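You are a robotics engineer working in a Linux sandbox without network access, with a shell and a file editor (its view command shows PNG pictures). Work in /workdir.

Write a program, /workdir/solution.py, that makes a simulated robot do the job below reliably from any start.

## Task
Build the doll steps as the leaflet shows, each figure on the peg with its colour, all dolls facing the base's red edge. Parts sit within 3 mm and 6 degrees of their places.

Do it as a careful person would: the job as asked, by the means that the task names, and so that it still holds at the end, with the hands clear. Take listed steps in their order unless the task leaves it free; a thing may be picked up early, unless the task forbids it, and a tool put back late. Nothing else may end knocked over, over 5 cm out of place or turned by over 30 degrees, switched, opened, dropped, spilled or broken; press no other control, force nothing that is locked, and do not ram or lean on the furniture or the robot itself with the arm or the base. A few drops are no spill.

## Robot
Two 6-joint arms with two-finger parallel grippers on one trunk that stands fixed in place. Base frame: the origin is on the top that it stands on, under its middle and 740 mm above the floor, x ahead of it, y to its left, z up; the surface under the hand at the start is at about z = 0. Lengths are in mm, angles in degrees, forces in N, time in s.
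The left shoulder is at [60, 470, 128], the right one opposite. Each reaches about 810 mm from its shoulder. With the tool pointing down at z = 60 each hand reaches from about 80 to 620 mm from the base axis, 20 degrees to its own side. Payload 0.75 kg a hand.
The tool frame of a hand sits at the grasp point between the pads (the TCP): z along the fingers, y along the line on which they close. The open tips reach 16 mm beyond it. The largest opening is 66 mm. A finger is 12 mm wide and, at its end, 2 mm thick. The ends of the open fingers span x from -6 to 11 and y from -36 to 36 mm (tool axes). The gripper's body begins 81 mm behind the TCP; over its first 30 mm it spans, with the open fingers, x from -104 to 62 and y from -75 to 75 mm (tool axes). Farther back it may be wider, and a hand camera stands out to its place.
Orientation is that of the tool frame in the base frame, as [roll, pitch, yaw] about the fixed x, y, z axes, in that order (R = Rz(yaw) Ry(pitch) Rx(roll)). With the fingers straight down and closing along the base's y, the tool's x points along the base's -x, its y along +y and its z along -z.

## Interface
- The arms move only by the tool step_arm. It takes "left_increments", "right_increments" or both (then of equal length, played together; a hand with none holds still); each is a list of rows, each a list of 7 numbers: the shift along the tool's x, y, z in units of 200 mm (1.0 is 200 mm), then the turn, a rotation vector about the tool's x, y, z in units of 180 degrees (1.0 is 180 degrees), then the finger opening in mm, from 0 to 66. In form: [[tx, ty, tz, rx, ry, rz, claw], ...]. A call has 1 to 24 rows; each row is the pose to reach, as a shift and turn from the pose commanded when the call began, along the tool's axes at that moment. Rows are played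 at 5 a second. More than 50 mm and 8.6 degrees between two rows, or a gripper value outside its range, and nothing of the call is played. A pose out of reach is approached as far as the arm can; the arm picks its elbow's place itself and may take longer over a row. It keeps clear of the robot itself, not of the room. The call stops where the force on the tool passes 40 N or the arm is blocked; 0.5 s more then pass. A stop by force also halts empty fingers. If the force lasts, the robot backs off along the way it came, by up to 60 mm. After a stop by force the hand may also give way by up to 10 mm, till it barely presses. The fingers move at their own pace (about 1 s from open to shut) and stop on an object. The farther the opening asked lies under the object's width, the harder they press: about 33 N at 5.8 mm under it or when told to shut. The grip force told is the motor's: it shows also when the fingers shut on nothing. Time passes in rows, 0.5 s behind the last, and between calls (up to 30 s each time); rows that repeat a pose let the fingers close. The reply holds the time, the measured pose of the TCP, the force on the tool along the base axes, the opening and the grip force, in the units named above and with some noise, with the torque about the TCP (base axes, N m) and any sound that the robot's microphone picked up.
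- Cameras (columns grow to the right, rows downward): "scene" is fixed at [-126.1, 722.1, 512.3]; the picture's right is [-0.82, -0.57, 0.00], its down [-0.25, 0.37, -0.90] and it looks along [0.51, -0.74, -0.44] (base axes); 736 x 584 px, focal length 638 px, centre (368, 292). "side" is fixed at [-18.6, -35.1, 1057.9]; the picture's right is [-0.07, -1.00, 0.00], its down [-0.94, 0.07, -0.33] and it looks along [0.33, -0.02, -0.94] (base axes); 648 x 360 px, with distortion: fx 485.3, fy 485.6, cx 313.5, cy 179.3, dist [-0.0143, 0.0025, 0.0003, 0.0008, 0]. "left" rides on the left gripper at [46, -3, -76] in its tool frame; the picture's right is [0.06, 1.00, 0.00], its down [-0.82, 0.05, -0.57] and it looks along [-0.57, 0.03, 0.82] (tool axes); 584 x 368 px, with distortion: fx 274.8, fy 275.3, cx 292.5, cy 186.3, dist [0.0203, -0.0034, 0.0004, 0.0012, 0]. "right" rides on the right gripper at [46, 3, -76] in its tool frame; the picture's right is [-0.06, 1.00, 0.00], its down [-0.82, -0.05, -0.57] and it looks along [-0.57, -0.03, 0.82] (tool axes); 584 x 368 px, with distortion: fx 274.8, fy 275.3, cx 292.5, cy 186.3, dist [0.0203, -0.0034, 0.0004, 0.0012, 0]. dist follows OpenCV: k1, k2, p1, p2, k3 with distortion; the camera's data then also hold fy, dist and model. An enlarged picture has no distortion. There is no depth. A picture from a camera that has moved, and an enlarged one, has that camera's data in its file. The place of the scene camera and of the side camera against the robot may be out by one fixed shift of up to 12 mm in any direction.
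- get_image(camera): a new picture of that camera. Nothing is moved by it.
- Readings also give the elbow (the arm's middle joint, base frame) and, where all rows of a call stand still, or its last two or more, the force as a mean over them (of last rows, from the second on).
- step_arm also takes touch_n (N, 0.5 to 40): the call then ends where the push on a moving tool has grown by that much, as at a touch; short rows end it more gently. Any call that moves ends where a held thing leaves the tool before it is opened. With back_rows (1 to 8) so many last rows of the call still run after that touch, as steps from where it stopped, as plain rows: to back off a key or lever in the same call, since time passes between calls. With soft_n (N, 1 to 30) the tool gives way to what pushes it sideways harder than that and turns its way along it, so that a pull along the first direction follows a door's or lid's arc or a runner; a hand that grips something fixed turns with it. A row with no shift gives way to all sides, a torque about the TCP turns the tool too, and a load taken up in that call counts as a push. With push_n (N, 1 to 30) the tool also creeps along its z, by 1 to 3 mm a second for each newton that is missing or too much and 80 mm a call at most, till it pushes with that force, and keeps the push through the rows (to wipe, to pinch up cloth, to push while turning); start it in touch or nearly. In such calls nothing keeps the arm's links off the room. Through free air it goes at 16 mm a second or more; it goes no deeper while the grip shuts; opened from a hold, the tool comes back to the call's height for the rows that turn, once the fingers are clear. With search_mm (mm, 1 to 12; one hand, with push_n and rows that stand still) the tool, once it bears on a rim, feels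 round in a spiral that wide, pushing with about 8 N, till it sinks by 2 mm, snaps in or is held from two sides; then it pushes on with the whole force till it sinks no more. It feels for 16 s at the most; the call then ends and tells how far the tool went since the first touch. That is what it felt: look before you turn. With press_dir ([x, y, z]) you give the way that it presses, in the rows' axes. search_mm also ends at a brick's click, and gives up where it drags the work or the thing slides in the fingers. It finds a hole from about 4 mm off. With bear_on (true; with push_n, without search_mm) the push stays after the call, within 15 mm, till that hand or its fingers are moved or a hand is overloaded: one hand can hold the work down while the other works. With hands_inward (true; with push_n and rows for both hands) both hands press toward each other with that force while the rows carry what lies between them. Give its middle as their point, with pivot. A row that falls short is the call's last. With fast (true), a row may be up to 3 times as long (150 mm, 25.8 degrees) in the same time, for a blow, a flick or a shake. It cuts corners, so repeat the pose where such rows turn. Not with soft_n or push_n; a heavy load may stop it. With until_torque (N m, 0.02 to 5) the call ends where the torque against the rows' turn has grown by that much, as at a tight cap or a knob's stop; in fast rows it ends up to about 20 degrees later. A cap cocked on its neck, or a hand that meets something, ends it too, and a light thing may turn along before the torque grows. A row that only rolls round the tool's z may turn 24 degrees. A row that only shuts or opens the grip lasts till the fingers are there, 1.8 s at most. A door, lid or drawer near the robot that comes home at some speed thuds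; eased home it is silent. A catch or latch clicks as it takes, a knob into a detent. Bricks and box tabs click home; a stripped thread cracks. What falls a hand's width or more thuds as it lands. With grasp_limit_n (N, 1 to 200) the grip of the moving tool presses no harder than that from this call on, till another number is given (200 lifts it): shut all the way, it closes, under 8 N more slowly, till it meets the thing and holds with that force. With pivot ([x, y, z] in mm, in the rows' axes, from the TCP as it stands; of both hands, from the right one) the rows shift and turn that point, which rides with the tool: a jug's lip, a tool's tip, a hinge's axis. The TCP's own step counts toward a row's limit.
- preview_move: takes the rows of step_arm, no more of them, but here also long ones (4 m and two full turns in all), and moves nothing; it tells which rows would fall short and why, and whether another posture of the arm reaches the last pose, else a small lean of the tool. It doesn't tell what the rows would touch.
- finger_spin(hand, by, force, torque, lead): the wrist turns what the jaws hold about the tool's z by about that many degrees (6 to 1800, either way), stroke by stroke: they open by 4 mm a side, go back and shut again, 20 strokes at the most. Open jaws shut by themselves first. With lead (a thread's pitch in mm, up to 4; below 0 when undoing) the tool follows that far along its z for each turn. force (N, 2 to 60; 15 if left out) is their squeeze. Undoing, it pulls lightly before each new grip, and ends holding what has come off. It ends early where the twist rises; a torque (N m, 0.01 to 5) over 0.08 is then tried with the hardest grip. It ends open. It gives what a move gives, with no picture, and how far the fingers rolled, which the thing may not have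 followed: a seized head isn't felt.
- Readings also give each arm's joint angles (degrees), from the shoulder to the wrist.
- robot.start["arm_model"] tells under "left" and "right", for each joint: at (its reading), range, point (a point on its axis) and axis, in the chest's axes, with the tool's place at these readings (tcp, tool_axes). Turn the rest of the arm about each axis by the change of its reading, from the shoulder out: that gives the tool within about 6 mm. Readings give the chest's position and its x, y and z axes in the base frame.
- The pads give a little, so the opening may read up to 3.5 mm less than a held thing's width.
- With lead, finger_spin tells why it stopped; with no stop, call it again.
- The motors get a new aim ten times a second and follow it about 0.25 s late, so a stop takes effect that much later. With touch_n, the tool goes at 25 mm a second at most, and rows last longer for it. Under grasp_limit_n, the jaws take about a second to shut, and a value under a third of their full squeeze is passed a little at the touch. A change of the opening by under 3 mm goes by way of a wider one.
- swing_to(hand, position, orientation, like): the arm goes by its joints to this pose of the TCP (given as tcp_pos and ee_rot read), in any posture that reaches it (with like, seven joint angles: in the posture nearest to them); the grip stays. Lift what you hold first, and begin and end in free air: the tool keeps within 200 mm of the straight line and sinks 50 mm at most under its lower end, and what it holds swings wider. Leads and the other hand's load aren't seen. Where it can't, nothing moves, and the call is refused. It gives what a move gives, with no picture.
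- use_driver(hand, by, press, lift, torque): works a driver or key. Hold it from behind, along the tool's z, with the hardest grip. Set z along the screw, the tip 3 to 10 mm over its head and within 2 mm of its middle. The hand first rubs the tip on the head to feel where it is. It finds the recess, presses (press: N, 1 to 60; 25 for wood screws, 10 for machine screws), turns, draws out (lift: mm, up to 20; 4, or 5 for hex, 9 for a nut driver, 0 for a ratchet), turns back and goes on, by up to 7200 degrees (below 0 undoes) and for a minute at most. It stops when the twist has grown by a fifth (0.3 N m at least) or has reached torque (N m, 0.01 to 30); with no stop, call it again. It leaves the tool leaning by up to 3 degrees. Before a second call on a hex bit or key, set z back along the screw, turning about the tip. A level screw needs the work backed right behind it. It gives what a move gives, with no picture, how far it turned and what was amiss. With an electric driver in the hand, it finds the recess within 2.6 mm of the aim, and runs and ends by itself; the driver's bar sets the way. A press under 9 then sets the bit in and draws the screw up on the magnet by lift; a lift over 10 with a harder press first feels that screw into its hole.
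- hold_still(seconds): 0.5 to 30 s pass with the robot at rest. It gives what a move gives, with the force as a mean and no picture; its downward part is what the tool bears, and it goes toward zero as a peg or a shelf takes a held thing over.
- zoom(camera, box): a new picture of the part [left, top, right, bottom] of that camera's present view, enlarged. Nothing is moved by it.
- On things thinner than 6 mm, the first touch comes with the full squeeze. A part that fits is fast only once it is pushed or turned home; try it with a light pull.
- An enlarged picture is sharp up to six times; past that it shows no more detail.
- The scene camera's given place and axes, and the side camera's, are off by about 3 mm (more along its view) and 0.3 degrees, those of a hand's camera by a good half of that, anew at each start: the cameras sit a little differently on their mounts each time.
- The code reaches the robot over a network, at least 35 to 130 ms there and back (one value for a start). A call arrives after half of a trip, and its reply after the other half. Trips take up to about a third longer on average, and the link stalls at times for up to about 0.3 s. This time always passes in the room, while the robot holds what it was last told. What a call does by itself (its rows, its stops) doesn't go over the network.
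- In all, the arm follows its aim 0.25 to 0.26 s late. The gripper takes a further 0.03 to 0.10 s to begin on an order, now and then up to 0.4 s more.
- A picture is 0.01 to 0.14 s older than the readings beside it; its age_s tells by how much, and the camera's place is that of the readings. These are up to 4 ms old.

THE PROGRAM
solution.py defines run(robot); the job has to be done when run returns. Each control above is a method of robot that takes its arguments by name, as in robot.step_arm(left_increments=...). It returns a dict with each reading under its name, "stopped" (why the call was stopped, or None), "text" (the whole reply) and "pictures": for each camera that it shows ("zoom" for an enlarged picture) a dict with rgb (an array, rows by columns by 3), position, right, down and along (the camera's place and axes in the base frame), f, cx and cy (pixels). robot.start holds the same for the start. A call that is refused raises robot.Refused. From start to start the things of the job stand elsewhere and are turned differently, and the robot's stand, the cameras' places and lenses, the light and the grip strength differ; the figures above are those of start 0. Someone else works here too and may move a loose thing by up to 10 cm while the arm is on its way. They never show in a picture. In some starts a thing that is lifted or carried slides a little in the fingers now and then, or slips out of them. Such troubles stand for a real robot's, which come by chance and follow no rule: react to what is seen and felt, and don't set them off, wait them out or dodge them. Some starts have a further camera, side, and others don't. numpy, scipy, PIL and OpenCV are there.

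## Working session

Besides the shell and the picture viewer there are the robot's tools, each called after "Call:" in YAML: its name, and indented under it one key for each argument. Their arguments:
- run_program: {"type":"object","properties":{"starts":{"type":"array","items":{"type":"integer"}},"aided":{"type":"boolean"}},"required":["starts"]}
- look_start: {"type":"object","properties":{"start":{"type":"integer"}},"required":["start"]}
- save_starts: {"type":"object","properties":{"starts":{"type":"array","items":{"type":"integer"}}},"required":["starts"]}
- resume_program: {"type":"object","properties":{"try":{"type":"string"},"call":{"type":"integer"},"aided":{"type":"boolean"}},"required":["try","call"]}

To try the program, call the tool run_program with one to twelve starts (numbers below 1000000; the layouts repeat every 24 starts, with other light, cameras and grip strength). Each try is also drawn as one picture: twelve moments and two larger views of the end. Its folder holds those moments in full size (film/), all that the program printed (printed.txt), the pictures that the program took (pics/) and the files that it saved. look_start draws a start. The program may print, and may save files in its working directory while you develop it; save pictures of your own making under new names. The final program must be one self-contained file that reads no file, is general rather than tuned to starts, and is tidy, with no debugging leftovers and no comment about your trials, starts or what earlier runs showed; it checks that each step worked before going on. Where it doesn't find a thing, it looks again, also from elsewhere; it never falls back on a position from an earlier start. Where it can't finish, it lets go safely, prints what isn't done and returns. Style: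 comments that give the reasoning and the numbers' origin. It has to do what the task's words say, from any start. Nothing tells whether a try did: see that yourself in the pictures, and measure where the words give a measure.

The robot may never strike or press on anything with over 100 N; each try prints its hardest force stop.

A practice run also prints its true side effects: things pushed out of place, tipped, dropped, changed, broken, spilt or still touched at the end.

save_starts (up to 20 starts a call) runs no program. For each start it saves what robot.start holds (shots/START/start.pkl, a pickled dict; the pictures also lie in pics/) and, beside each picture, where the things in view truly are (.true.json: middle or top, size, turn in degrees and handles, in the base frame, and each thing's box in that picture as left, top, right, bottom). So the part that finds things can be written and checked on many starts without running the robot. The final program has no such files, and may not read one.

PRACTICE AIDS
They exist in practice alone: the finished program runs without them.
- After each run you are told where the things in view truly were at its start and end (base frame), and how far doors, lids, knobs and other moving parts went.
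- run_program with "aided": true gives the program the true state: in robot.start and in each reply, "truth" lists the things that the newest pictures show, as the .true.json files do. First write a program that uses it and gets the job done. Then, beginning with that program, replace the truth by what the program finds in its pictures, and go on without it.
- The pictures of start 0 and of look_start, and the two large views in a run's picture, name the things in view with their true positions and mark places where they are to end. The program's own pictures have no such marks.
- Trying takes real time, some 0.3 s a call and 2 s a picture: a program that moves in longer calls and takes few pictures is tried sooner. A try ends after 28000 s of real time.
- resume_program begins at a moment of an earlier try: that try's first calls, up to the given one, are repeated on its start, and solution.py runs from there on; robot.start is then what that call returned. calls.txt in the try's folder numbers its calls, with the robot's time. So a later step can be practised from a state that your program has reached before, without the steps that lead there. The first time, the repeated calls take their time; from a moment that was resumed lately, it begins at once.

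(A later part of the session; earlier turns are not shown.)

Call:
run_program:
  starts: [1,3,8,10,12,13,17,21]

```text
start 1: the program ran to its end; ended at 439 s after 351 calls; force stops 0; side effects: none; picture: runs/018_start1/film.png
truly, at the start (base frame, mm): grooved base middle [335.0, -14.0, 28.0], turned -88.0 degrees; stepped side middle [432.0, -197.0, 78.0], turned -88.0 degrees; stepped side middle [433.0, -252.0, 78.0], turned -88.0 degrees; green tread middle [392.0, 282.0, 35.0], turned -88.0 degrees; yellow doll middle [458.0, 79.0, 48.0], turned -3.0 degrees; blue doll middle [339.0, -310.0, 48.0], turned 48.0 degrees; pink doll middle [344.0, -383.0, 48.0], turned -107.0 degrees; white doll middle [210.0, -72.0, 48.0], turned -55.0 degrees; yellow tread middle [224.0, 278.0, 35.0], turned -88.0 degrees; purple doll middle [147.0, -289.0, 30.0], turned -14.0 degrees; green doll middle [251.0, -526.0, 30.0], turned -127.0 degrees; orange doll middle [146.0, -168.0, 12.0], turned 97.0 degrees; red tread middle [308.0, 280.0, 35.0], turned -88.0 degrees; red doll middle [486.0, -133.0, 53.0], turned 145.0 degrees; toy water pot middle [214.0, -467.0, 30.0], turned 15.0 degrees; black doll middle [305.0, -212.0, 53.0], turned -144.0 degrees
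truly, at the end (base frame, mm): grooved base middle [320.0, -13.0, 28.0], turned -35.0 degrees; stepped side middle [432.0, -197.0, 78.0], turned -88.0 degrees; stepped side middle [433.0, -252.0, 78.0], turned -88.0 degrees; green tread middle [392.0, 283.0, 35.0], turned -88.0 degrees; yellow doll middle [128.0, -82.0, 30.0], turned -9.0 degrees; blue doll middle [339.0, -310.0, 48.0], turned 48.0 degrees; pink doll middle [344.0, -383.0, 48.0], turned -107.0 degrees; white doll middle [280.0, -233.0, 48.0], turned -43.0 degrees; yellow tread middle [224.0, 278.0, 35.0], turned -88.0 degrees; purple doll middle [147.0, -289.0, 30.0], turned -14.0 degrees; green doll middle [251.0, -526.0, 30.0], turned -127.0 degrees; orange doll middle [146.0, -168.0, 12.0], turned 97.0 degrees; red tread middle [308.0, 280.0, 35.0], turned -88.0 degrees; red doll middle [428.0, -414.0, 53.0], turned -82.0 degrees; toy water pot middle [214.0, -467.0, 30.0], turned 15.0 degrees; black doll middle [385.0, -518.0, 35.0], turned -98.0 degrees
Trying again, as the right arm fell short of its aim.
Trying again, as the base is not where it was.
Trying again, as the right arm fell short of its aim.
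Not in place: first side, second side, green tread, yellow tread, red tread, arch, black doll, pot, red doll, orange doll, green doll, purple doll, white doll, pink doll, blue doll, yellow doll.
cpu 58 s, real 734 s

start 3: the program ran to its end; ended at 1029 s after 796 calls; force stops 0; side effects: none; picture: runs/018_start3/film.png
truly, at the start (base frame, mm): grooved base middle [335.0, 8.0, 28.0], turned -90.0 degrees; stepped side middle [428.0, -177.0, 78.0], turned -90.0 degrees; stepped side middle [428.0, -232.0, 78.0], turned -90.0 degrees; green tread middle [400.0, 303.0, 35.0], turned -90.0 degrees; yellow doll middle [231.0, -236.0, 48.0], turned -177.0 degrees; blue doll middle [431.0, -487.0, 12.0], turned 175.0 degrees; pink doll middle [299.0, -246.0, 48.0], turned 9.0 degrees; white doll middle [433.0, -374.0, 48.0], turned 53.0 degrees; yellow tread middle [232.0, 303.0, 35.0], turned -90.0 degrees; purple doll middle [206.0, -49.0, 48.0], turned 8.0 degrees; green doll middle [154.0, -136.0, 30.0], turned -54.0 degrees; orange doll middle [474.0, -28.0, 48.0], turned 52.0 degrees; red tread middle [316.0, 303.0, 35.0], turned -90.0 degrees; red doll middle [494.0, -321.0, 53.0], turned 147.0 degrees; toy water pot middle [161.0, -254.0, 30.0], turned -39.0 degrees; black doll middle [553.0, -95.0, 35.0], turned 154.0 degrees
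truly, at the end (base frame, mm): grooved base middle [324.0, 3.0, 28.0], turned -32.0 degrees; stepped side middle [229.0, 62.0, 89.0], turned -31.0 degrees; stepped side middle [420.0, -55.0, 89.0], turned -31.0 degrees; green tread middle [297.0, -42.0, 73.0], turned -32.0 degrees; yellow doll middle [222.0, -3.0, 103.0], turned -32.0 degrees; blue doll middle [270.0, -32.0, 103.0], turned -31.0 degrees; pink doll middle [318.0, -61.0, 103.0], turned -32.0 degrees; white doll middle [366.0, -90.0, 103.0], turned -32.0 degrees; yellow tread middle [325.0, 4.0, 109.0], turned -32.0 degrees; purple doll middle [266.0, 34.0, 139.0], turned -32.0 degrees; green doll middle [322.0, -1.0, 139.0], turned -32.0 degrees; orange doll middle [379.0, -35.0, 139.0], turned -32.0 degrees; red tread middle [352.0, 51.0, 145.0], turned -32.0 degrees; red doll middle [293.0, 79.0, 179.0], turned -31.0 degrees; toy water pot middle [349.0, 45.0, 175.0], turned 66.0 degrees; black doll middle [406.0, 11.0, 180.0], turned -32.0 degrees
The doll steps are built.
cpu 169 s, real 1761 s

start 8: the program ran to its end; ended at 1335 s after 969 calls; force stops 0; side effects: none; picture: runs/018_start8/film.png
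truly, at the start (base frame, mm): grooved base middle [330.0, 27.0, 28.0], turned -90.0 degrees; stepped side middle [423.0, -158.0, 78.0], turned -90.0 degrees; stepped side middle [423.0, -213.0, 78.0], turned -90.0 degrees; green tread middle [395.0, 322.0, 35.0], turned -90.0 degrees; yellow doll middle [532.0, -88.0, 30.0], turned 70.0 degrees; blue doll middle [280.0, -460.0, 12.0], turned -162.0 degrees; pink doll middle [343.0, -323.0, 48.0], turned 124.0 degrees; white doll middle [159.0, -211.0, 30.0], turned 5.0 degrees; yellow tread middle [227.0, 321.0, 35.0], turned -90.0 degrees; purple doll middle [569.0, -11.0, 12.0], turned 78.0 degrees; green doll middle [140.0, -26.0, 12.0], turned -68.0 degrees; orange doll middle [204.0, 73.0, 48.0], turned -83.0 degrees; red tread middle [311.0, 322.0, 35.0], turned -90.0 degrees; red doll middle [199.0, -340.0, 53.0], turned -173.0 degrees; toy water pot middle [426.0, -313.0, 48.0], turned -79.0 degrees; black doll middle [150.0, -150.0, 35.0], turned 64.0 degrees
truly, at the end (base frame, mm): grooved base middle [318.0, 22.0, 28.0], turned -31.0 degrees; stepped side middle [223.0, 80.0, 89.0], turned -31.0 degrees; stepped side middle [414.0, -36.0, 89.0], turned -31.0 degrees; green tread middle [291.0, -24.0, 73.0], turned -31.0 degrees; yellow doll middle [216.0, 15.0, 103.0], turned -32.0 degrees; blue doll middle [264.0, -14.0, 103.0], turned -31.0 degrees; pink doll middle [312.0, -43.0, 103.0], turned -31.0 degrees; white doll middle [360.0, -72.0, 103.0], turned -31.0 degrees; yellow tread middle [319.0, 22.0, 109.0], turned -32.0 degrees; purple doll middle [259.0, 51.0, 139.0], turned -32.0 degrees; green doll middle [315.0, 17.0, 139.0], turned -32.0 degrees; orange doll middle [372.0, -17.0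, 139.0], turned -32.0 degrees; red tread middle [347.0, 69.0, 145.0], turned -31.0 degrees; red doll middle [288.0, 97.0, 179.0], turned -31.0 degrees; toy water pot middle [345.0, 64.0, 175.0], turned -48.0 degrees; black doll middle [401.0, 29.0, 180.0], turned -32.0 degrees
The doll steps are built.
cpu 193 s, real 2160 s

start 10: the program ran to its end; ended at 1460 s after 1181 calls; force stops 0; side effects: none; picture: runs/018_start10/film.png
truly, at the start (base frame, mm): grooved base middle [341.0, 49.0, 28.0], turned 6.0 degrees; stepped side middle [419.0, -145.0, 78.0], turned -89.0 degrees; stepped side middle [420.0, -200.0, 78.0], turned -89.0 degrees; green tread middle [385.0, 334.0, 35.0], turned -89.0 degrees; yellow doll middle [439.0, -322.0, 48.0], turned -140.0 degrees; blue doll middle [279.0, -90.0, 48.0], turned -77.0 degrees; pink doll middle [236.0, -462.0, 30.0], turned -159.0 degrees; white doll middle [140.0, 49.0, 30.0], turned -105.0 degrees; yellow tread middle [217.0, 331.0, 35.0], turned -89.0 degrees; purple doll middle [342.0, -106.0, 48.0], turned 149.0 degrees; green doll middle [405.0, -89.0, 48.0], turned -96.0 degrees; orange doll middle [562.0, -31.0, 12.0], turned -107.0 degrees; red tread middle [301.0, 333.0, 35.0], turned -89.0 degrees; red doll middle [551.0, -260.0, 35.0], turned -75.0 degrees; toy water pot middle [380.0, -387.0, 48.0], turned -117.0 degrees; black doll middle [334.0, -288.0, 53.0], turned -74.0 degrees
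truly, at the end (base frame, mm): grooved base middle [308.0, 32.0, 28.0], turned -29.0 degrees; stepped side middle [210.0, 87.0, 89.0], turned -29.0 degrees; stepped side middle [407.0, -21.0, 89.0], turned -29.0 degrees; green tread middle [283.0, -14.0, 73.0], turned -29.0 degrees; yellow doll middle [207.0, 21.0, 103.0], turned -28.0 degrees; blue doll middle [256.0, -6.0, 103.0], turned -28.0 degrees; pink doll middle [305.0, -32.0, 103.0], turned -28.0 degrees; white doll middle [354.0, -60.0, 103.0], turned -30.0 degrees; yellow tread middle [308.0, 34.0, 109.0], turned -29.0 degrees; purple doll middle [247.0, 60.0, 139.0], turned -28.0 degrees; green doll middle [305.0, 28.0, 139.0], turned -29.0 degrees; orange doll middle [562.0, -31.0, 12.0], turned -107.0 degrees; red tread middle [335.0, 81.0, 145.0], turned -29.0 degrees; red doll middle [274.0, 107.0, 180.0], turned -29.0 degrees; toy water pot middle [332.0, 76.0, 175.0], turned -145.0 degrees; black doll middle [390.0, 44.0, 180.0], turned -29.0 degrees
Trying again, as no hand reaches the orange doll.
Trying again, as no hand reaches the orange doll.
Trying again, as the first side does not go in.
Trying again, as no hand reaches the orange doll.
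Trying again, as no hand reaches the orange doll.
Trying again, as no hand reaches the orange doll.
Trying again, as no hand reaches the orange doll.
Trying again, as no hand reaches the orange doll.
Trying again, as no hand reaches the orange doll.
Not in place: orange doll.
cpu 196 s, real 2532 s

start 12: the program ran to its end; ended at 1112 s after 806 calls; force stops 0; side effects: none; picture: runs/018_start12/film.png
truly, at the start (base frame, mm): grooved base middle [270.0, -20.0, 28.0], turned 90.0 degrees; stepped side middle [416.0, -201.0, 78.0], turned -89.0 degrees; stepped side middle [416.0, -256.0, 78.0], turned -89.0 degrees; green tread middle [383.0, 278.0, 35.0], turned -89.0 degrees; yellow doll middle [404.0, -111.0, 48.0], turned 149.0 degrees; blue doll middle [475.0, -138.0, 48.0], turned 132.0 degrees; pink doll middle [203.0, -444.0, 48.0], turned 121.0 degrees; white doll middle [304.0, -337.0, 48.0], turned 179.0 degrees; yellow tread middle [215.0, 276.0, 35.0], turned -89.0 degrees; purple doll middle [571.0, -346.0, 12.0], turned 88.0 degrees; green doll middle [353.0, -445.0, 48.0], turned -12.0 degrees; orange doll middle [455.0, -386.0, 48.0], turned 105.0 degrees; red tread middle [299.0, 277.0, 35.0], turned -89.0 degrees; red doll middle [547.0, -107.0, 35.0], turned -75.0 degrees; toy water pot middle [527.0, -302.0, 30.0], turned -88.0 degrees; black doll middle [435.0, -56.0, 53.0], turned 162.0 degrees
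truly, at the end (base frame, mm): grooved base middle [307.0, -8.0, 28.0], turned -31.0 degrees; stepped side middle [211.0, 50.0, 89.0], turned -31.0 degrees; stepped side middle [403.0, -66.0, 89.0], turned -31.0 degrees; green tread middle [280.0, -54.0, 73.0], turned -31.0 degrees; yellow doll middle [205.0, -16.0, 103.0], turned -32.0 degrees; blue doll middle [253.0, -44.0, 103.0], turned -31.0 degrees; pink doll middle [301.0, -73.0, 103.0], turned -33.0 degrees; white doll middle [349.0, -103.0, 103.0], turned -32.0 degrees; yellow tread middle [307.0, -8.0, 109.0], turned -31.0 degrees; purple doll middle [248.0, 21.0, 139.0], turned -33.0 degrees; green doll middle [304.0, -13.0, 139.0], turned -31.0 degrees; orange doll middle [361.0, -47.0, 139.0], turned -31.0 degrees; red tread middle [335.0, 39.0, 145.0], turned -31.0 degrees; red doll middle [276.0, 68.0, 179.0], turned -31.0 degrees; toy water pot middle [332.0, 33.0, 175.0], turned 173.0 degrees; black doll middle [389.0, 0.0, 180.0], turned -32.0 degrees
The doll steps are built.
cpu 170 s, real 1856 s

start 13: the program ran to its end; ended at 1143 s after 928 calls; force stops 0; side effects: none; picture: runs/018_start13/film.png
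truly, at the start (base frame, mm): grooved base middle [347.0, -62.0, 28.0], turned 89.0 degrees; stepped side middle [421.0, -237.0, 78.0], turned -90.0 degrees; stepped side middle [421.0, -292.0, 78.0], turned -90.0 degrees; green tread middle [395.0, 243.0, 35.0], turned -90.0 degrees; yellow doll middle [546.0, -273.0, 30.0], turned -64.0 degrees; blue doll middle [329.0, -552.0, 12.0], turned 163.0 degrees; pink doll middle [478.0, -413.0, 48.0], turned -160.0 degrees; white doll middle [163.0, -281.0, 30.0], turned 13.0 degrees; yellow tread middle [227.0, 243.0, 35.0], turned -90.0 degrees; purple doll middle [278.0, -518.0, 30.0], turned 86.0 degrees; green doll middle [219.0, -387.0, 48.0], turned 130.0 degrees; orange doll middle [366.0, -389.0, 48.0], turned -158.0 degrees; red tread middle [311.0, 243.0, 35.0], turned -90.0 degrees; red doll middle [191.0, -138.0, 53.0], turned 24.0 degrees; toy water pot middle [156.0, -78.0, 30.0], turned -147.0 degrees; black doll middle [148.0, -350.0, 35.0], turned 32.0 degrees
truly, at the end (base frame, mm): grooved base middle [314.0, -39.0, 28.0], turned -30.0 degrees; stepped side middle [218.0, 18.0, 89.0], turned -31.0 degrees; stepped side middle [411.0, -95.0, 89.0], turned -30.0 degrees; green tread middle [288.0, -85.0, 73.0], turned -31.0 degrees; yellow doll middle [213.0, -47.0, 103.0], turned -32.0 degrees; blue doll middle [261.0, -76.0, 103.0], turned -31.0 degrees; pink doll middle [309.0, -105.0, 103.0], turned -31.0 degrees; white doll middle [357.0, -133.0, 103.0], turned -31.0 degrees; yellow tread middle [314.0, -39.0, 109.0], turned -31.0 degrees; purple doll middle [254.0, -10.0, 139.0], turned -30.0 degrees; green doll middle [311.0, -44.0, 139.0], turned -30.0 degrees; orange doll middle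 [368.0, -78.0, 139.0], turned -30.0 degrees; red tread middle [342.0, 8.0, 145.0], turned -31.0 degrees; red doll middle [282.0, 36.0, 180.0], turned -30.0 degrees; toy water pot middle [339.0, 2.0, 175.0], turned -147.0 degrees; black doll middle [396.0, -31.0, 180.0], turned -31.0 degrees
Trying again, as the left arm stopped in row 8 (left hand): the held thing left the tool; the commanded pose is now the measured one.
Trying again, as the black doll is not where it was.
The doll steps are built.
cpu 175 s, real 1900 s

start 17: the program ran to its end; ended at 1153 s after 877 calls; force stops 0; side effects: none; picture: runs/018_start17/film.png
truly, at the start (base frame, mm): grooved base middle [335.0, 40.0, 28.0], turned -90.0 degrees; stepped side middle [428.0, -144.0, 78.0], turned -90.0 degrees; stepped side middle [429.0, -199.0, 78.0], turned -90.0 degrees; green tread middle [399.0, 336.0, 35.0], turned -90.0 degrees; yellow doll middle [513.0, 54.0, 48.0], turned 10.0 degrees; blue doll middle [360.0, -443.0, 12.0], turned -171.0 degrees; pink doll middle [480.0, -322.0, 48.0], turned -106.0 degrees; white doll middle [162.0, 47.0, 30.0], turned 137.0 degrees; yellow tread middle [231.0, 335.0, 35.0], turned -90.0 degrees; purple doll middle [472.0, -253.0, 48.0], turned 38.0 degrees; green doll middle [161.0, -190.0, 30.0], turned 116.0 degrees; orange doll middle [321.0, -413.0, 30.0], turned 136.0 degrees; red tread middle [315.0, 335.0, 35.0], turned -90.0 degrees; red doll middle [156.0, -439.0, 51.0], turned 106.0 degrees; toy water pot middle [201.0, -15.0, 48.0], turned 136.0 degrees; black doll middle [354.0, -299.0, 53.0], turned -140.0 degrees
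truly, at the end (base frame, mm): grooved base middle [323.0, 33.0, 28.0], turned -32.0 degrees; stepped side middle [228.0, 93.0, 89.0], turned -32.0 degrees; stepped side middle [418.0, -26.0, 89.0], turned -32.0 degrees; green tread middle [295.0, -12.0, 73.0], turned -32.0 degrees; yellow doll middle [221.0, 27.0, 103.0], turned -32.0 degrees; blue doll middle [268.0, -2.0, 103.0], turned -32.0 degrees; pink doll middle [316.0, -32.0, 103.0], turned -32.0 degrees; white doll middle [363.0, -62.0, 103.0], turned -32.0 degrees; yellow tread middle [323.0, 34.0, 109.0], turned -32.0 degrees; purple doll middle [264.0, 64.0, 139.0], turned -32.0 degrees; green doll middle [320.0, 29.0, 139.0], turned -33.0 degrees; orange doll middle [376.0, -6.0, 139.0], turned -31.0 degrees; red tread middle [352.0, 80.0, 145.0], turned -32.0 degrees; red doll middle [294.0, 110.0, 179.0], turned -32.0 degrees; toy water pot middle [349.0, 75.0, 175.0], turned 20.0 degrees; black doll middle [405.0, 40.0, 180.0], turned -32.0 degrees
Trying again, as the red doll is not where it was.
Trying again, as the right arm stopped in row 11 (right hand): the held thing left the tool; the commanded pose is now the measured one.
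The doll steps are built.
cpu 178 s, real 1896 s

start 21: the program ran to its end; ended at 1220 s after 925 calls; force stops 0; side effects: none; picture: runs/018_start21/film.png
truly, at the start (base frame, mm): grooved base middle [257.0, -27.0, 28.0], turned -177.0 degrees; stepped side middle [418.0, -178.0, 78.0], turned -91.0 degrees; stepped side middle [417.0, -233.0, 78.0], turned -91.0 degrees; green tread middle [403.0, 302.0, 35.0], turned -91.0 degrees; yellow doll middle [300.0, -210.0, 48.0], turned 89.0 degrees; blue doll middle [505.0, -20.0, 48.0], turned 9.0 degrees; pink doll middle [368.0, -416.0, 48.0], turned -54.0 degrees; white doll middle [168.0, -336.0, 21.0], turned 135.0 degrees; yellow tread middle [235.0, 306.0, 35.0], turned -91.0 degrees; purple doll middle [425.0, -401.0, 48.0], turned -175.0 degrees; green doll middle [200.0, -439.0, 30.0], turned -102.0 degrees; orange doll middle [127.0, -295.0, 12.0], turned 56.0 degrees; red tread middle [319.0, 304.0, 35.0], turned -91.0 degrees; red doll middle [561.0, -152.0, 35.0], turned -153.0 degrees; toy water pot middle [337.0, -326.0, 48.0], turned 1.0 degrees; black doll middle [432.0, -278.0, 53.0], turned 40.0 degrees
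truly, at the end (base frame, mm): grooved base middle [320.0, 1.0, 28.0], turned -30.0 degrees; stepped side middle [224.0, 58.0, 89.0], turned -30.0 degrees; stepped side middle [417.0, -55.0, 89.0], turned -30.0 degrees; green tread middle [293.0, -44.0, 73.0], turned -30.0 degrees; yellow doll middle [218.0, -7.0, 103.0], turned -32.0 degrees; blue doll middle [266.0, -35.0, 103.0], turned -30.0 degrees; pink doll middle [315.0, -64.0, 103.0], turned -31.0 degrees; white doll middle [363.0, -92.0, 103.0], turned -30.0 degrees; yellow tread middle [321.0, 1.0, 109.0], turned -30.0 degrees; purple doll middle [261.0, 29.0, 139.0], turned -31.0 degrees; green doll middle [318.0, -4.0, 139.0], turned -31.0 degrees; orange doll middle [375.0, -37.0, 139.0], turned -31.0 degrees; red tread middle [348.0, 48.0, 145.0], turned -30.0 degrees; red doll middle [288.0, 76.0, 179.0], turned -34.0 degrees; toy water pot middle [345.0, 42.0, 175.0], turned -125.0 degrees; black doll middle [402.0, 9.0, 180.0], turned -30.0 degrees
Trying again, as the left arm fell short of its aim.
Trying again, as the orange doll is not where it was.
Trying again, as the orange doll is not where it was.
The doll steps are built.
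cpu 194 s, real 2163 s
```

View /workdir/runs/018_start17/film.png

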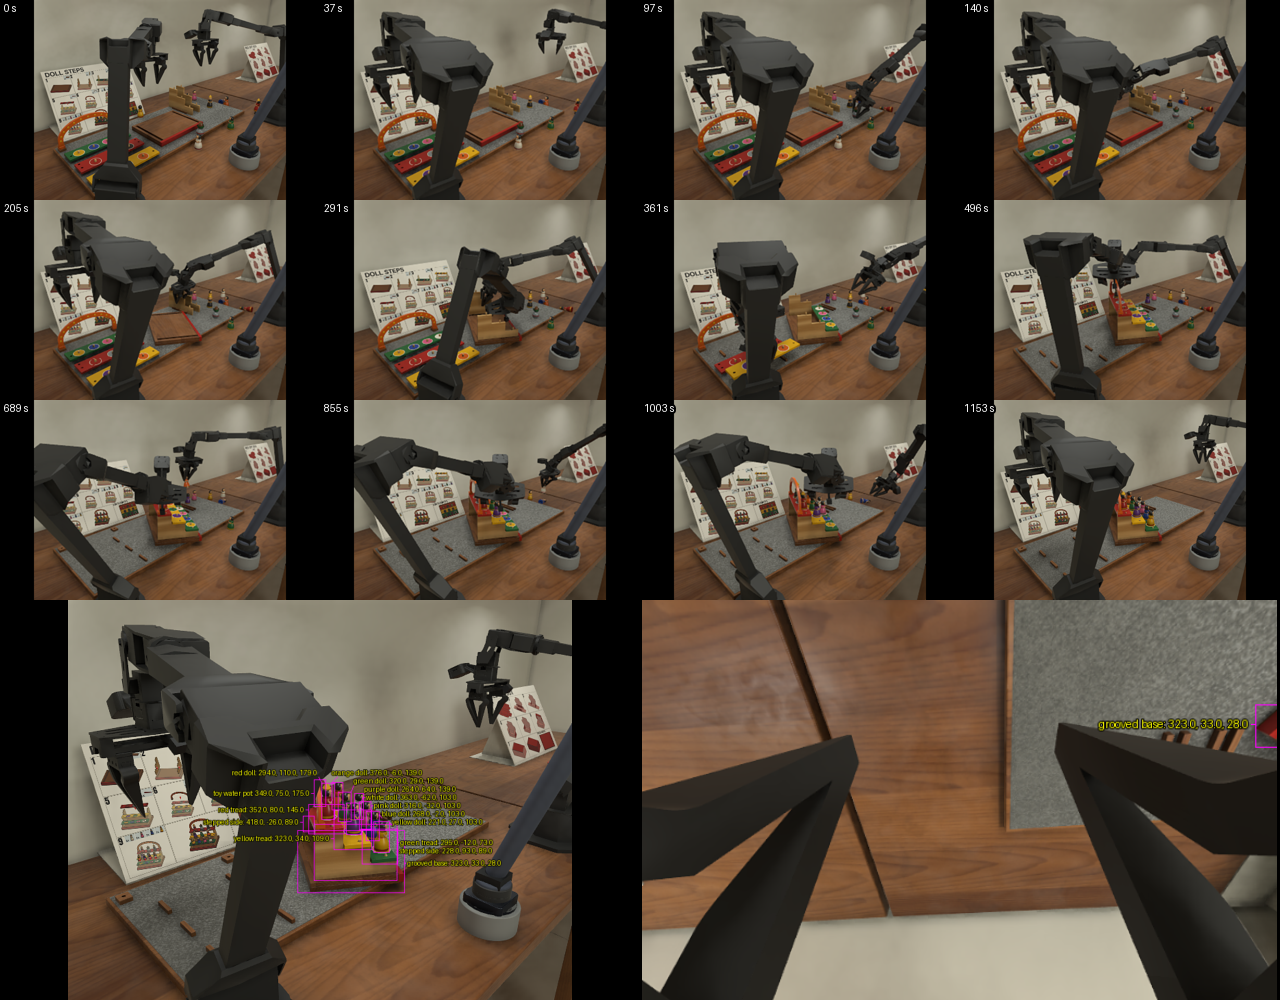

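```bash
cd /workdir; cp -r src /tmp/src_run018; cat tools/tr.py; grep -n "SHORT\|TROUBLE\|BLOCKED\|noway" runs/018_start*/trace.txt | cut -c1-520
```

```text
"tr.py run from to [skip tags]: a compact trace"
import sys,re
r=sys.argv[1];r=r.replace('_','_start') if 'start' not in r else r
a,b=int(sys.argv[2]),int(sys.argv[3]);skip=set(sys.argv[4:])
only=[s[1:] for s in skip if s[0]=='+']
for l in open(f'/workdir/runs/{r}/trace.txt'):
    w=l.split()
    if not w[0].isdigit(): continue
    if a<=int(w[0])<=b and (w[1] in only if only else w[1] not in skip):
        l=re.sub(r'np\.float64\((.{1,4})[^)]*\)',r'\1',l);l=re.sub(r'\[ +','[',l);l=re.sub(r' +',' ',l)
        l=l.replace('_tread','T').replace('_doll','D').replace('first_side','S1').replace('second_side','S2').replace('/0.','/.')
        print(l.strip()[:200])
runs/018_start1/trace.txt:161: 360 SHORT right [-0.1   1.99 -0.25 -0.1   0.32  2.59] [ 79.16  29.31  85.31 -18.6   48.19  59.07] time: 215.9 | left_tcp_pos: [267.1, 432.0, 270.2] | left_ee_rot: [-179.9, 0.3, 179.8] | left_contact_force: [-0.3, -0.1, -0.6] | left_wrist_torque: [0.02, -0.01, -0.01] | left_grip_width: 66.1 | left_grasp_force: 0.0 | left_joint angles: [10.4, -27.6, 0.0, 108.3, 0.0, 99.0, 10.1] | left_elbow: [-25.2, 486.0, 421.0] | right_tcp_pos: [207.0, 45.3, 51.7] | right_ee_rot: [175.2, 22.6, -150.5]
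runs/018_start1/trace.txt:164: 366 SHORT right [ 0.13  1.63 -0.3  -0.3   0.31  3.12] [ 74.62  18.91 102.38  -0.39  33.95  17.14] time: 218.3 | left_tcp_pos: [267.1, 432.0, 270.2] | left_ee_rot: [-179.9, 0.3, 179.8] | left_contact_force: [0.1, -0.4, 0.3] | left_wrist_torque: [0.01, -0.01, 0.03] | left_grip_width: 66.1 | left_grasp_force: 0.2 | left_joint angles: [10.4, -27.6, 0.0, 108.3, 0.0, 99.0, 10.1] | left_elbow: [-25.2, 486.0, 421.0] | right_tcp_pos: [191.6, 5.7, 55.4] | right_ee_rot: [172.6, 23.7, -123.8] | r
runs/018_start1/trace.txt:165: 368 TROUBLE base the right arm fell short of its aim
runs/018_start1/trace.txt:175: 385 TROUBLE base the base is not where it was
runs/018_start1/trace.txt:233: 473 SHORT right [-0.44  1.72  0.27 -0.39  0.12  2.85] [74.06 28.73 86.74 -6.41 40.64 25.46] time: 283.0 | left_tcp_pos: [267.1, 432.0, 270.2] | left_ee_rot: [-179.9, 0.3, 179.8] | left_contact_force: [-0.2, -0.7, -0.9] | left_wrist_torque: [0.02, -0.01, -0.01] | left_grip_width: 66.1 | left_grasp_force: 0.1 | left_joint angles: [10.4, -27.6, 0.0, 108.3, 0.0, 99.0, 10.2] | left_elbow: [-25.2, 486.0, 421.0] | right_tcp_pos: [224.6, 53.4, 51.6] | right_ee_rot: [174.9, 23.9, -128.5] | rig
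runs/018_start1/trace.txt:255: 506 SHORT right [-0.38  1.81  0.16 -0.64  0.32  3.28] [74.19 28.56 87.11 -6.93 40.36 25.98] time: 302.6 | left_tcp_pos: [267.1, 432.0, 270.2] | left_ee_rot: [-179.9, 0.3, 179.8] | left_contact_force: [0.1, 0.0, -0.6] | left_wrist_torque: [0.01, -0.01, -0.01] | left_grip_width: 66.1 | left_grasp_force: 0.0 | left_joint angles: [10.4, -27.6, 0.0, 108.3, 0.0, 99.0, 10.2] | left_elbow: [-25.2, 486.0, 421.0] | right_tcp_pos: [224.2, 52.7, 51.4] | right_ee_rot: [175.1, 24.1, -128.5] | right
runs/018_start1/trace.txt:256: 508 TROUBLE base the right arm fell short of its aim
runs/018_start1/trace.txt:273: 540 SHORT right [-0.31 -0.25  0.65 -0.35  0.95  2.51] [74.06 28.9  86.52 -6.32 40.5  24.65] time: 322.6 | left_tcp_pos: [267.1, 432.0, 270.2] | left_ee_rot: [-179.9, 0.3, 179.8] | left_contact_force: [-0.5, 1.0, -1.4] | left_wrist_torque: [-0.01, -0.04, 0.03] | left_grip_width: 66.1 | left_grasp_force: 0.0 | left_joint angles: [10.4, -27.6, 0.0, 108.3, 0.0, 99.0, 10.2] | left_elbow: [-25.2, 486.0, 421.0] | right_tcp_pos: [224.7, 54.8, 51.4] | right_ee_rot: [175.1, 24.1, -127.7] | righ
runs/018_start1/trace.txt:294: 574 SHORT right [-0.37  1.84  0.06 -0.29  0.29  2.77] [74.16 28.71 86.77 -6.51 40.68 25.27] time: 340.9 | left_tcp_pos: [267.1, 432.0, 270.2] | left_ee_rot: [-179.9, 0.3, 179.8] | left_contact_force: [0.2, -0.2, 0.8] | left_wrist_torque: [-0.03, -0.01, -0.01] | left_grip_width: 66.1 | left_grasp_force: 0.1 | left_joint angles: [10.4, -27.6, 0.0, 108.3, 0.0, 99.0, 10.2] | left_elbow: [-25.2, 486.0, 421.0] | right_tcp_pos: [223.8, 53.4, 51.5] | right_ee_rot: [175.1, 23.9, -128.1] | righ
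runs/018_start1/trace.txt:343: 654 SHORT right [-0.33  1.73  0.25 -0.15  0.06  2.5 ] [74.   28.62 86.98 -5.8  40.17 24.3 ] time: 387.0 | left_tcp_pos: [267.1, 432.0, 270.2] | left_ee_rot: [-179.9, 0.3, 179.9] | left_contact_force: [-0.1, 0.1, -0.4] | left_wrist_torque: [-0.02, 0.01, 0.01] | left_grip_width: 66.1 | left_grasp_force: 0.1 | left_joint angles: [10.4, -27.6, 0.0, 108.3, 0.0, 99.0, 10.2] | left_elbow: [-25.2, 486.0, 421.0] | right_tcp_pos: [223.8, 53.9, 51.7] | right_ee_rot: [174.7, 24.1, -127.8] | right
runs/018_start1/trace.txt:389: 725 SHORT right [-0.3   1.93 -0.03 -0.37  0.23  2.61] [74.03 28.97 86.37 -5.94 40.7  24.43] time: 430.6 | left_tcp_pos: [267.1, 432.0, 270.2] | left_ee_rot: [-179.9, 0.3, 179.9] | left_contact_force: [-0.3, -0.3, -0.4] | left_wrist_torque: [0.0, 0.02, 0.0] | left_grip_width: 66.1 | left_grasp_force: 0.1 | left_joint angles: [10.4, -27.6, 0.0, 108.3, 0.0, 99.0, 10.2] | left_elbow: [-25.2, 486.0, 421.0] | right_tcp_pos: [224.3, 55.0, 51.4] | right_ee_rot: [174.9, 23.9, -127.8] | right_c
runs/018_start10/trace.txt:177: 415 TROUBLE orange doll no hand reaches the orange doll
runs/018_start10/trace.txt:191: 436 TROUBLE orange doll no hand reaches the orange doll
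runs/018_start10/trace.txt:357: 727 BLOCKED 
runs/018_start10/trace.txt:398: 802 BLOCKED 
runs/018_start10/trace.txt:432: 855 BLOCKED 
runs/018_start10/trace.txt:454: 899 BLOCKED 
runs/018_start10/trace.txt:456: 902 TROUBLE first side the first side does not go in
runs/018_start10/trace.txt:532:1033 BLOCKED 
runs/018_start10/trace.txt:569:1077 BLOCKED 
runs/018_start10/trace.txt:606:1119 BLOCKED 
runs/018_start10/trace.txt:692:1245 TROUBLE orange doll no hand reaches the orange doll
runs/018_start10/trace.txt:709:1268 TROUBLE orange doll no hand reaches the orange doll
runs/018_start10/trace.txt:980:1835 TROUBLE orange doll no hand reaches the orange doll
runs/018_start10/trace.txt:997:1859 TROUBLE orange doll no hand reaches the orange doll
runs/018_start10/trace.txt:1277:2454 TROUBLE orange doll no hand reaches the orange doll
runs/018_start10/trace.txt:1298:2480 TROUBLE orange doll no hand reaches the orange doll
runs/018_start12/trace.txt:158: 385 SHORT right [ 0.38  1.73 -0.14 -0.75  0.3  -2.87] [  47.14   26.27   91.75   17.62   76.64 -134.01] time: 232.5 | left_tcp_pos: [268.8, 431.7, 269.6] | left_ee_rot: [-180.0, 0.5, 179.8] | left_contact_force: [-0.5, 0.6, 0.1] | left_wrist_torque: [0.01, 0.03, 0.0] | left_grip_width: 66.0 | left_grasp_force: 0.1 | left_joint angles: [10.4, -27.5, 0.0, 108.4, 0.0, 98.7, 10.2] | left_elbow: [-23.8, 486.0, 421.9] | right_tcp_pos: [292.2, -133.3, 44.6] | right_ee_rot: [179.8, 22.0, -5.
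runs/018_start12/trace.txt:441: 900 SHORT right [-0.01  2.58  0.3  -0.26  0.04 -0.03] [  14.82   47.02   52.76   13.21   98.47 -138.85] time: 555.6 | left_tcp_pos: [311.7, 56.2, 252.6] | left_ee_rot: [176.4, 52.8, 129.4] | left_contact_force: [-0.1, 0.7, 0.5] | left_wrist_torque: [0.0, 0.01, 0.01] | left_grip_width: 65.7 | left_grasp_force: 0.1 | left_joint angles: [64.7, -4.3, 0.0, 105.6, -29.8, 30.9, 34.9] | left_elbow: [75.9, 437.1, 431.9] | right_tcp_pos: [526.1, -300.0, 53.5] | right_ee_rot: [177.9, 22.4, -26.
runs/018_start13/trace.txt:193: 411 BLOCKED 
runs/018_start13/trace.txt:236: 461 BLOCKED 
runs/018_start13/trace.txt:395: 730 TROUBLE red tread the left arm stopped in row 8 (left hand): the held thing left the tool; the commanded pose is now the measured one
runs/018_start13/trace.txt:473: 841 BLOCKED 
runs/018_start13/trace.txt:495: 865 BLOCKED 
runs/018_start13/trace.txt:516: 886 SHORT left [-0.26  2.51 -0.9   0.02  0.94 -0.08] [-59.62  27.51  47.73  10.28  90.81 -30.74] time: 536.1 | left_tcp_pos: [358.2, 31.8, 252.3] | left_ee_rot: [178.5, 17.2, 152.3] | left_contact_force: [5.5, -8.8, 3.3] | left_wrist_torque: [0.09, 0.1, 0.03] | left_grip_width: 7.2 | left_grasp_force: 30.9 | left_joint angles: [59.6, 27.5, 0.0, 47.7, -10.2, 90.8, 30.6] | left_elbow: [157.1, 304.9, 367.0] | right_tcp_pos: [346.2, -54.6, 210.7] | right_ee_rot: [-179.2, 63.6, -104.4] | 
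runs/018_start13/trace.txt:541: 920 TROUBLE black doll the black doll is not where it was
runs/018_start17/trace.txt:101: 279 SHORT right [-0.02  2.51  1.02  0.2  -0.21 -0.17] [ 45.38  51.39  42.81  18.94  48.22 -30.91] time: 153.4 | left_tcp_pos: [266.5, 431.0, 269.7] | left_ee_rot: [-179.9, 0.0, 179.8] | left_contact_force: [-0.5, 0.2, -1.0] | left_wrist_torque: [0.0, 0.02, 0.0] | left_grip_width: 65.9 | left_grasp_force: 0.0 | left_joint angles: [10.6, -27.6, 0.0, 108.4, 0.1, 99.2, 10.4] | left_elbow: [-25.0, 486.1, 421.9] | right_tcp_pos: [512.5, 57.3, 96.5] | right_ee_rot: [-178.7, 41.2, -111.1] | 
runs/018_start17/trace.txt:164: 392 SHORT right [-0.08  2.5  -0.32 -0.06  0.38  0.08] [75.54 39.42 58.72 -8.97 61.38 20.23] time: 226.6 | left_tcp_pos: [296.1, 83.2, 91.6] | left_ee_rot: [173.2, 60.3, -5.2] | left_contact_force: [-3.6, 3.1, 0.6] | left_wrist_torque: [0.0, -0.11, 0.08] | left_grip_width: 65.9 | left_grasp_force: 0.0 | left_joint angles: [42.7, 50.6, 0.0, 55.4, 44.0, 116.8, -133.8] | left_elbow: [258.0, 287.2, 272.9] | right_tcp_pos: [237.2, 107.7, 94.5] | right_ee_rot: [-178.4, 22.1, -121.5] | right
runs/018_start17/trace.txt:176: 402 SHORT right [-0.28  2.5   0.52  0.15  0.32 -0.15] [75.36 39.2  58.62 -8.7  61.4  19.81] time: 233.2 | left_tcp_pos: [296.1, 83.0, 91.6] | left_ee_rot: [173.1, 60.3, -5.3] | left_contact_force: [-2.6, 2.2, -0.1] | left_wrist_torque: [0.03, -0.08, 0.06] | left_grip_width: 65.9 | left_grasp_force: 0.1 | left_joint angles: [42.7, 50.7, 0.0, 55.3, 44.1, 116.9, -133.8] | left_elbow: [258.1, 286.9, 272.0] | right_tcp_pos: [238.3, 107.8, 97.3] | right_ee_rot: [-178.6, 22.3, -121.4] | rig
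runs/018_start17/trace.txt:367: 757 BLOCKED 
runs/018_start17/trace.txt:457: 888 SHORT right [-0.2   2.71 -1.    0.06  1.25  0.05] [63.23 39.31 42.68 -3.83 73.54  5.39] time: 533.2 | left_tcp_pos: [217.7, 146.5, 266.2] | left_ee_rot: [-179.4, 49.7, 148.0] | left_contact_force: [-1.4, 0.7, 1.1] | left_wrist_torque: [0.1, 0.05, 0.08] | left_grip_width: 65.3 | left_grasp_force: 0.0 | left_joint angles: [83.0, -21.6, 0.0, 118.1, -44.9, 56.2, 67.4] | left_elbow: [53.0, 525.1, 428.9] | right_tcp_pos: [348.8, 74.1, 182.8] | right_ee_rot: [-178.3, 24.7, -121.5] | rig
runs/018_start17/trace.txt:476: 919 TROUBLE red doll the red doll is not where it was
runs/018_start17/trace.txt:814:1577 SHORT right [-21.6   18.27 -17.16 -26.68  26.74 101.54] [-10.44   4.08 132.36  56.08  60.96 -13.83] time: 959.4 | left_tcp_pos: [207.5, 68.6, 191.2] | left_ee_rot: [-179.3, 50.0, 133.3] | left_contact_force: [0.7, 0.7, 0.8] | left_wrist_torque: [-0.02, -0.01, 0.0] | left_grip_width: 65.3 | left_grasp_force: 0.1 | left_joint angles: [81.3, -8.5, 0.0, 120.9, -50.3, 33.5, 68.9] | left_elbow: [62.0, 455.9, 434.0] | right_tcp_pos: [365.2, -378.9, 68.2] | right_ee_rot: [136.1, -17.3, 1
runs/018_start17/trace.txt:815:1578 TROUBLE blue doll the right arm stopped in row 11 (right hand): the held thing left the tool; the commanded pose is now the measured one
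runs/018_start21/trace.txt:110: 276 SHORT left [ 0.01  1.92 -0.1  -0.28  0.51  2.51] [-46.    26.55  91.91  -7.12  38.15  15.31] time: 145.5 | left_tcp_pos: [417.8, 77.5, 44.4] | left_ee_rot: [-179.9, 24.0, 123.4] | left_contact_force: [5.3, -4.8, -1.7] | left_wrist_torque: [0.03, 0.21, -0.4] | left_grip_width: 11.8 | left_grasp_force: 22.6 | left_joint angles: [46.0, 26.5, 0.0, 91.9, 7.1, 38.2, -15.3] | left_elbow: [189.9, 335.1, 370.1] | right_tcp_pos: [193.3, -138.2, 146.2] | right_ee_rot: [179.4, 44.9, -121.1] 
runs/018_start21/trace.txt:113: 283 SHORT left [ 0.08  1.53  0.18 -0.42 -0.06  2.55] [-50.49  19.83 103.06  13.41  34.69 -27.14] time: 147.7 | left_tcp_pos: [390.5, 110.6, 45.1] | left_ee_rot: [179.5, 24.3, 147.0] | left_contact_force: [2.7, -4.5, -1.1] | left_wrist_torque: [0.2, 0.22, -0.31] | left_grip_width: 13.5 | left_grasp_force: 23.0 | left_joint angles: [50.5, 19.9, 0.0, 103.0, -13.3, 34.8, 26.9] | left_elbow: [161.1, 348.0, 390.1] | right_tcp_pos: [193.1, -138.1, 145.9] | right_ee_rot: [179.4, 44.9, -121.1
runs/018_start21/trace.txt:118: 296 SHORT left [ 0.02  0.16  0.79  0.19 -0.52  3.05] [-64.56  18.55 105.22  31.21  56.72 -97.56] time: 152.1 | left_tcp_pos: [315.5, 134.2, 47.1] | left_ee_rot: [178.9, 25.9, -164.8] | left_contact_force: [-0.7, 3.8, 1.3] | left_wrist_torque: [-0.22, -0.05, -0.58] | left_grip_width: 15.0 | left_grasp_force: 22.7 | left_joint angles: [64.5, 18.5, 0.0, 105.3, -31.1, 56.7, 97.4] | left_elbow: [125.1, 333.0, 394.2] | right_tcp_pos: [193.0, -138.2, 145.7] | right_ee_rot: [179.4, 44.8, -12
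runs/018_start21/trace.txt:119: 298 TROUBLE base the left arm fell short of its aim
runs/018_start21/trace.txt:141: 350 SHORT right [ 0.29  1.95 -0.32 -0.17  0.18  2.59] [ 44.19  29.22  87.07  18.54  40.9  -31.26] time: 178.3 | left_tcp_pos: [293.6, 126.9, 101.3] | left_ee_rot: [179.0, 26.1, -165.3] | left_contact_force: [0.4, -1.2, -1.4] | left_wrist_torque: [-0.02, 0.01, 0.02] | left_grip_width: 26.8 | left_grasp_force: 0.0 | left_joint angles: [67.9, 13.1, 0.0, 101.8, -28.7, 65.6, 95.0] | left_elbow: [107.0, 353.0, 407.1] | right_tcp_pos: [423.8, -58.3, 49.9] | right_ee_rot: [176.1, 26.7, -117.
runs/018_start21/trace.txt:192: 443 BLOCKED 
runs/018_start21/trace.txt:416: 823 BLOCKED 
runs/018_start21/trace.txt:542:1071 TROUBLE orange doll the orange doll is not where it was
runs/018_start21/trace.txt:556:1090 TROUBLE orange doll the orange doll is not where it was
runs/018_start3/trace.txt:130: 325 SHORT right [0.03 0.23 0.76 0.03 0.5  2.66] [ 59.01  17.75 106.39 -29.28  39.59  63.67] time: 184.8 | left_tcp_pos: [267.2, 432.1, 269.8] | left_ee_rot: [-179.6, 0.0, 179.8] | left_contact_force: [-0.2, -0.8, 0.4] | left_wrist_torque: [-0.01, 0.02, -0.01] | left_grip_width: 65.9 | left_grasp_force: 0.1 | left_joint angles: [10.0, -27.5, 0.0, 108.3, 0.4, 99.2, 9.9] | left_elbow: [-24.1, 484.9, 421.9] | right_tcp_pos: [351.0, -106.4, 48.9] | right_ee_rot: [-179.9, 26.8, -164.5] | ri
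runs/018_start3/trace.txt:135: 340 SHORT right [-0.13  0.11  1.24 -0.03 -0.51  2.5 ] [ 47.05  27.94  89.51   6.76  37.14 -14.46] time: 190.1 | left_tcp_pos: [267.2, 432.1, 269.8] | left_ee_rot: [-179.6, 0.0, 179.8] | left_contact_force: [-0.1, 0.9, -0.1] | left_wrist_torque: [0.01, 0.04, 0.01] | left_grip_width: 65.9 | left_grasp_force: 0.0 | left_joint angles: [10.0, -27.5, 0.0, 108.3, 0.4, 99.2, 9.9] | left_elbow: [-24.1, 484.9, 421.9] | right_tcp_pos: [421.3, -61.1, 47.2] | right_ee_rot: [-179.7, 25.9, -122.9] |
runs/018_start8/trace.txt:114: 285 SHORT right [-0.09  2.57 -0.47  0.24  0.24  0.07] [ 48.97  58.31  35.34 -30.99  83.4   85.77] time: 169.9 | left_tcp_pos: [267.6, 432.0, 270.8] | left_ee_rot: [-179.8, 0.2, -180.0] | left_contact_force: [-0.1, -0.6, 0.4] | left_wrist_torque: [0.0, 0.01, 0.01] | left_grip_width: 65.9 | left_grasp_force: 0.1 | left_joint angles: [10.3, -27.6, 0.0, 108.2, 0.2, 99.1, 10.2] | left_elbow: [-24.8, 484.8, 422.0] | right_tcp_pos: [529.6, -85.9, 44.6] | right_ee_rot: [-179.8, 31.0, 146.1] |
runs/018_start8/trace.txt:147: 342 SHORT right [ 0.23  3.19 -1.2   0.16  0.79  0.04] [ 46.09  58.45  39.95 -16.01  53.3   32.77] time: 213.5 | left_tcp_pos: [267.6, 432.0, 270.8] | left_ee_rot: [-179.8, 0.2, -180.0] | left_contact_force: [0.1, 0.1, 0.4] | left_wrist_torque: [-0.01, -0.01, 0.02] | left_grip_width: 65.9 | left_grasp_force: 0.0 | left_joint angles: [10.3, -27.6, 0.0, 108.2, 0.2, 99.1, 10.2] | left_elbow: [-24.8, 484.8, 422.0] | right_tcp_pos: [562.8, -11.3, 20.7] | right_ee_rot: [179.0, 31.8, -160.6] 
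runs/018_start8/trace.txt:151: 345 SHORT right [-0.02  2.91 -0.72  0.18  0.79  0.04] [ 46.07  58.17  40.43 -15.96  53.3   33.03] time: 216.0 | left_tcp_pos: [267.6, 432.0, 270.8] | left_ee_rot: [-179.8, 0.2, -180.0] | left_contact_force: [-0.7, 0.6, -0.8] | left_wrist_torque: [0.02, 0.0, 0.01] | left_grip_width: 65.9 | left_grasp_force: 0.1 | left_joint angles: [10.3, -27.6, 0.0, 108.2, 0.2, 99.1, 10.2] | left_elbow: [-24.8, 484.8, 422.0] | right_tcp_pos: [562.0, -12.3, 20.7] | right_ee_rot: [178.9, 31.6, -160.9] |
runs/018_start8/trace.txt:214: 473 SHORT right [ 0.26  2.57 -0.28 -0.05  0.67 -0.02] [75.43 34.71 66.71 -6.07 56.04 17.33] time: 301.9 | left_tcp_pos: [172.3, 144.3, 91.4] | left_ee_rot: [-178.7, 61.5, 119.3] | left_contact_force: [0.2, 1.1, 1.4] | left_wrist_torque: [0.09, 0.05, 0.0] | left_grip_width: 65.9 | left_grasp_force: 0.0 | left_joint angles: [79.8, -10.7, 0.0, 156.1, -147.7, 29.7, 160.5] | left_elbow: [61.0, 466.9, 434.0] | right_tcp_pos: [225.5, 97.2, 97.8] | right_ee_rot: [179.1, 23.2, -119.7] | right_
runs/018_start8/trace.txt:243: 505 SHORT right [-0.09  2.68 -1.    0.11  1.05 -0.04] [75.85 34.39 67.43 -8.1  55.44 19.46] time: 323.6 | left_tcp_pos: [172.4, 142.7, 92.1] | left_ee_rot: [-178.6, 61.7, 119.3] | left_contact_force: [0.8, 0.3, 1.7] | left_wrist_torque: [0.07, 0.03, -0.01] | left_grip_width: 65.9 | left_grasp_force: 0.2 | left_joint angles: [79.8, -10.5, 0.0, 155.9, -147.9, 29.8, 160.7] | left_elbow: [61.3, 465.8, 434.1] | right_tcp_pos: [226.6, 96.2, 97.9] | right_ee_rot: [-179.8, 23.9, -120.3] | rig
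runs/018_start8/trace.txt:635:1147 SHORT right [-0.3   2.79 -1.04  0.33  0.93 -0.43] [69.38 39.56 36.8  -2.66 77.56  8.1 ] time: 769.5 | left_tcp_pos: [232.5, 148.2, 212.2] | left_ee_rot: [179.8, 63.1, 134.6] | left_contact_force: [-1.2, 0.0, 1.4] | left_wrist_torque: [0.05, 0.01, 0.12] | left_grip_width: 65.9 | left_grasp_force: 0.1 | left_joint angles: [76.5, -25.0, 0.0, 139.0, -77.3, 28.4, 91.0] | left_elbow: [43.0, 540.9, 424.8] | right_tcp_pos: [285.5, 103.6, 213.0] | right_ee_rot: [178.9, 26.2, -119.0] | righ
runs/018_start8/trace.txt:640:1153 SHORT right [-0.05  2.78 -0.99  0.1   0.98  0.01] [69.56 36.82 41.79 -2.62 73.58  8.13] time: 771.7 | left_tcp_pos: [232.3, 148.3, 211.7] | left_ee_rot: [179.7, 63.0, 134.5] | left_contact_force: [0.5, -0.9, 1.7] | left_wrist_torque: [0.0, -0.03, 0.07] | left_grip_width: 65.9 | left_grasp_force: 0.0 | left_joint angles: [76.5, -25.0, 0.0, 139.1, -77.3, 28.4, 91.0] | left_elbow: [43.0, 540.9, 424.8] | right_tcp_pos: [282.9, 102.9, 215.3] | right_ee_rot: [178.6, 27.9, -118.8] | righ
runs/018_start8/trace.txt:644:1159 SHORT right [ 0.03  2.5  -0.4  -0.14  0.58  0.07] [69.38 37.53 41.38 -2.65 74.18  8.28] time: 774.2 | left_tcp_pos: [232.4, 148.5, 211.3] | left_ee_rot: [179.6, 62.9, 134.4] | left_contact_force: [0.3, 0.8, 1.7] | left_wrist_torque: [0.01, 0.0, 0.08] | left_grip_width: 65.9 | left_grasp_force: 0.0 | left_joint angles: [76.5, -25.0, 0.0, 139.2, -77.3, 28.4, 91.0] | left_elbow: [43.0, 540.9, 424.8] | right_tcp_pos: [284.8, 102.2, 209.4] | right_ee_rot: [178.7, 27.0, -119.1] | right_
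runs/018_start8/trace.txt:1081:2131 SHORT right [ 0.09  2.52 -0.72 -0.2   0.63 -0.08] [ 52.77  32.84  54.22   2.01  91.38 -10.08] time: 1317.5 | left_tcp_pos: [164.1, 98.7, 168.2] | left_ee_rot: [179.1, 50.2, 119.1] | left_contact_force: [0.2, -0.7, 0.9] | left_wrist_torque: [0.0, -0.01, -0.03] | left_grip_width: 65.9 | left_grasp_force: 0.0 | left_joint angles: [83.6, -16.3, 0.0, 133.4, -51.2, 23.5, 63.8] | left_elbow: [57.1, 497.0, 432.9] | right_tcp_pos: [367.7, -53.5, 163.7] | right_ee_rot: [178.3, 1.9, -117.1]
```

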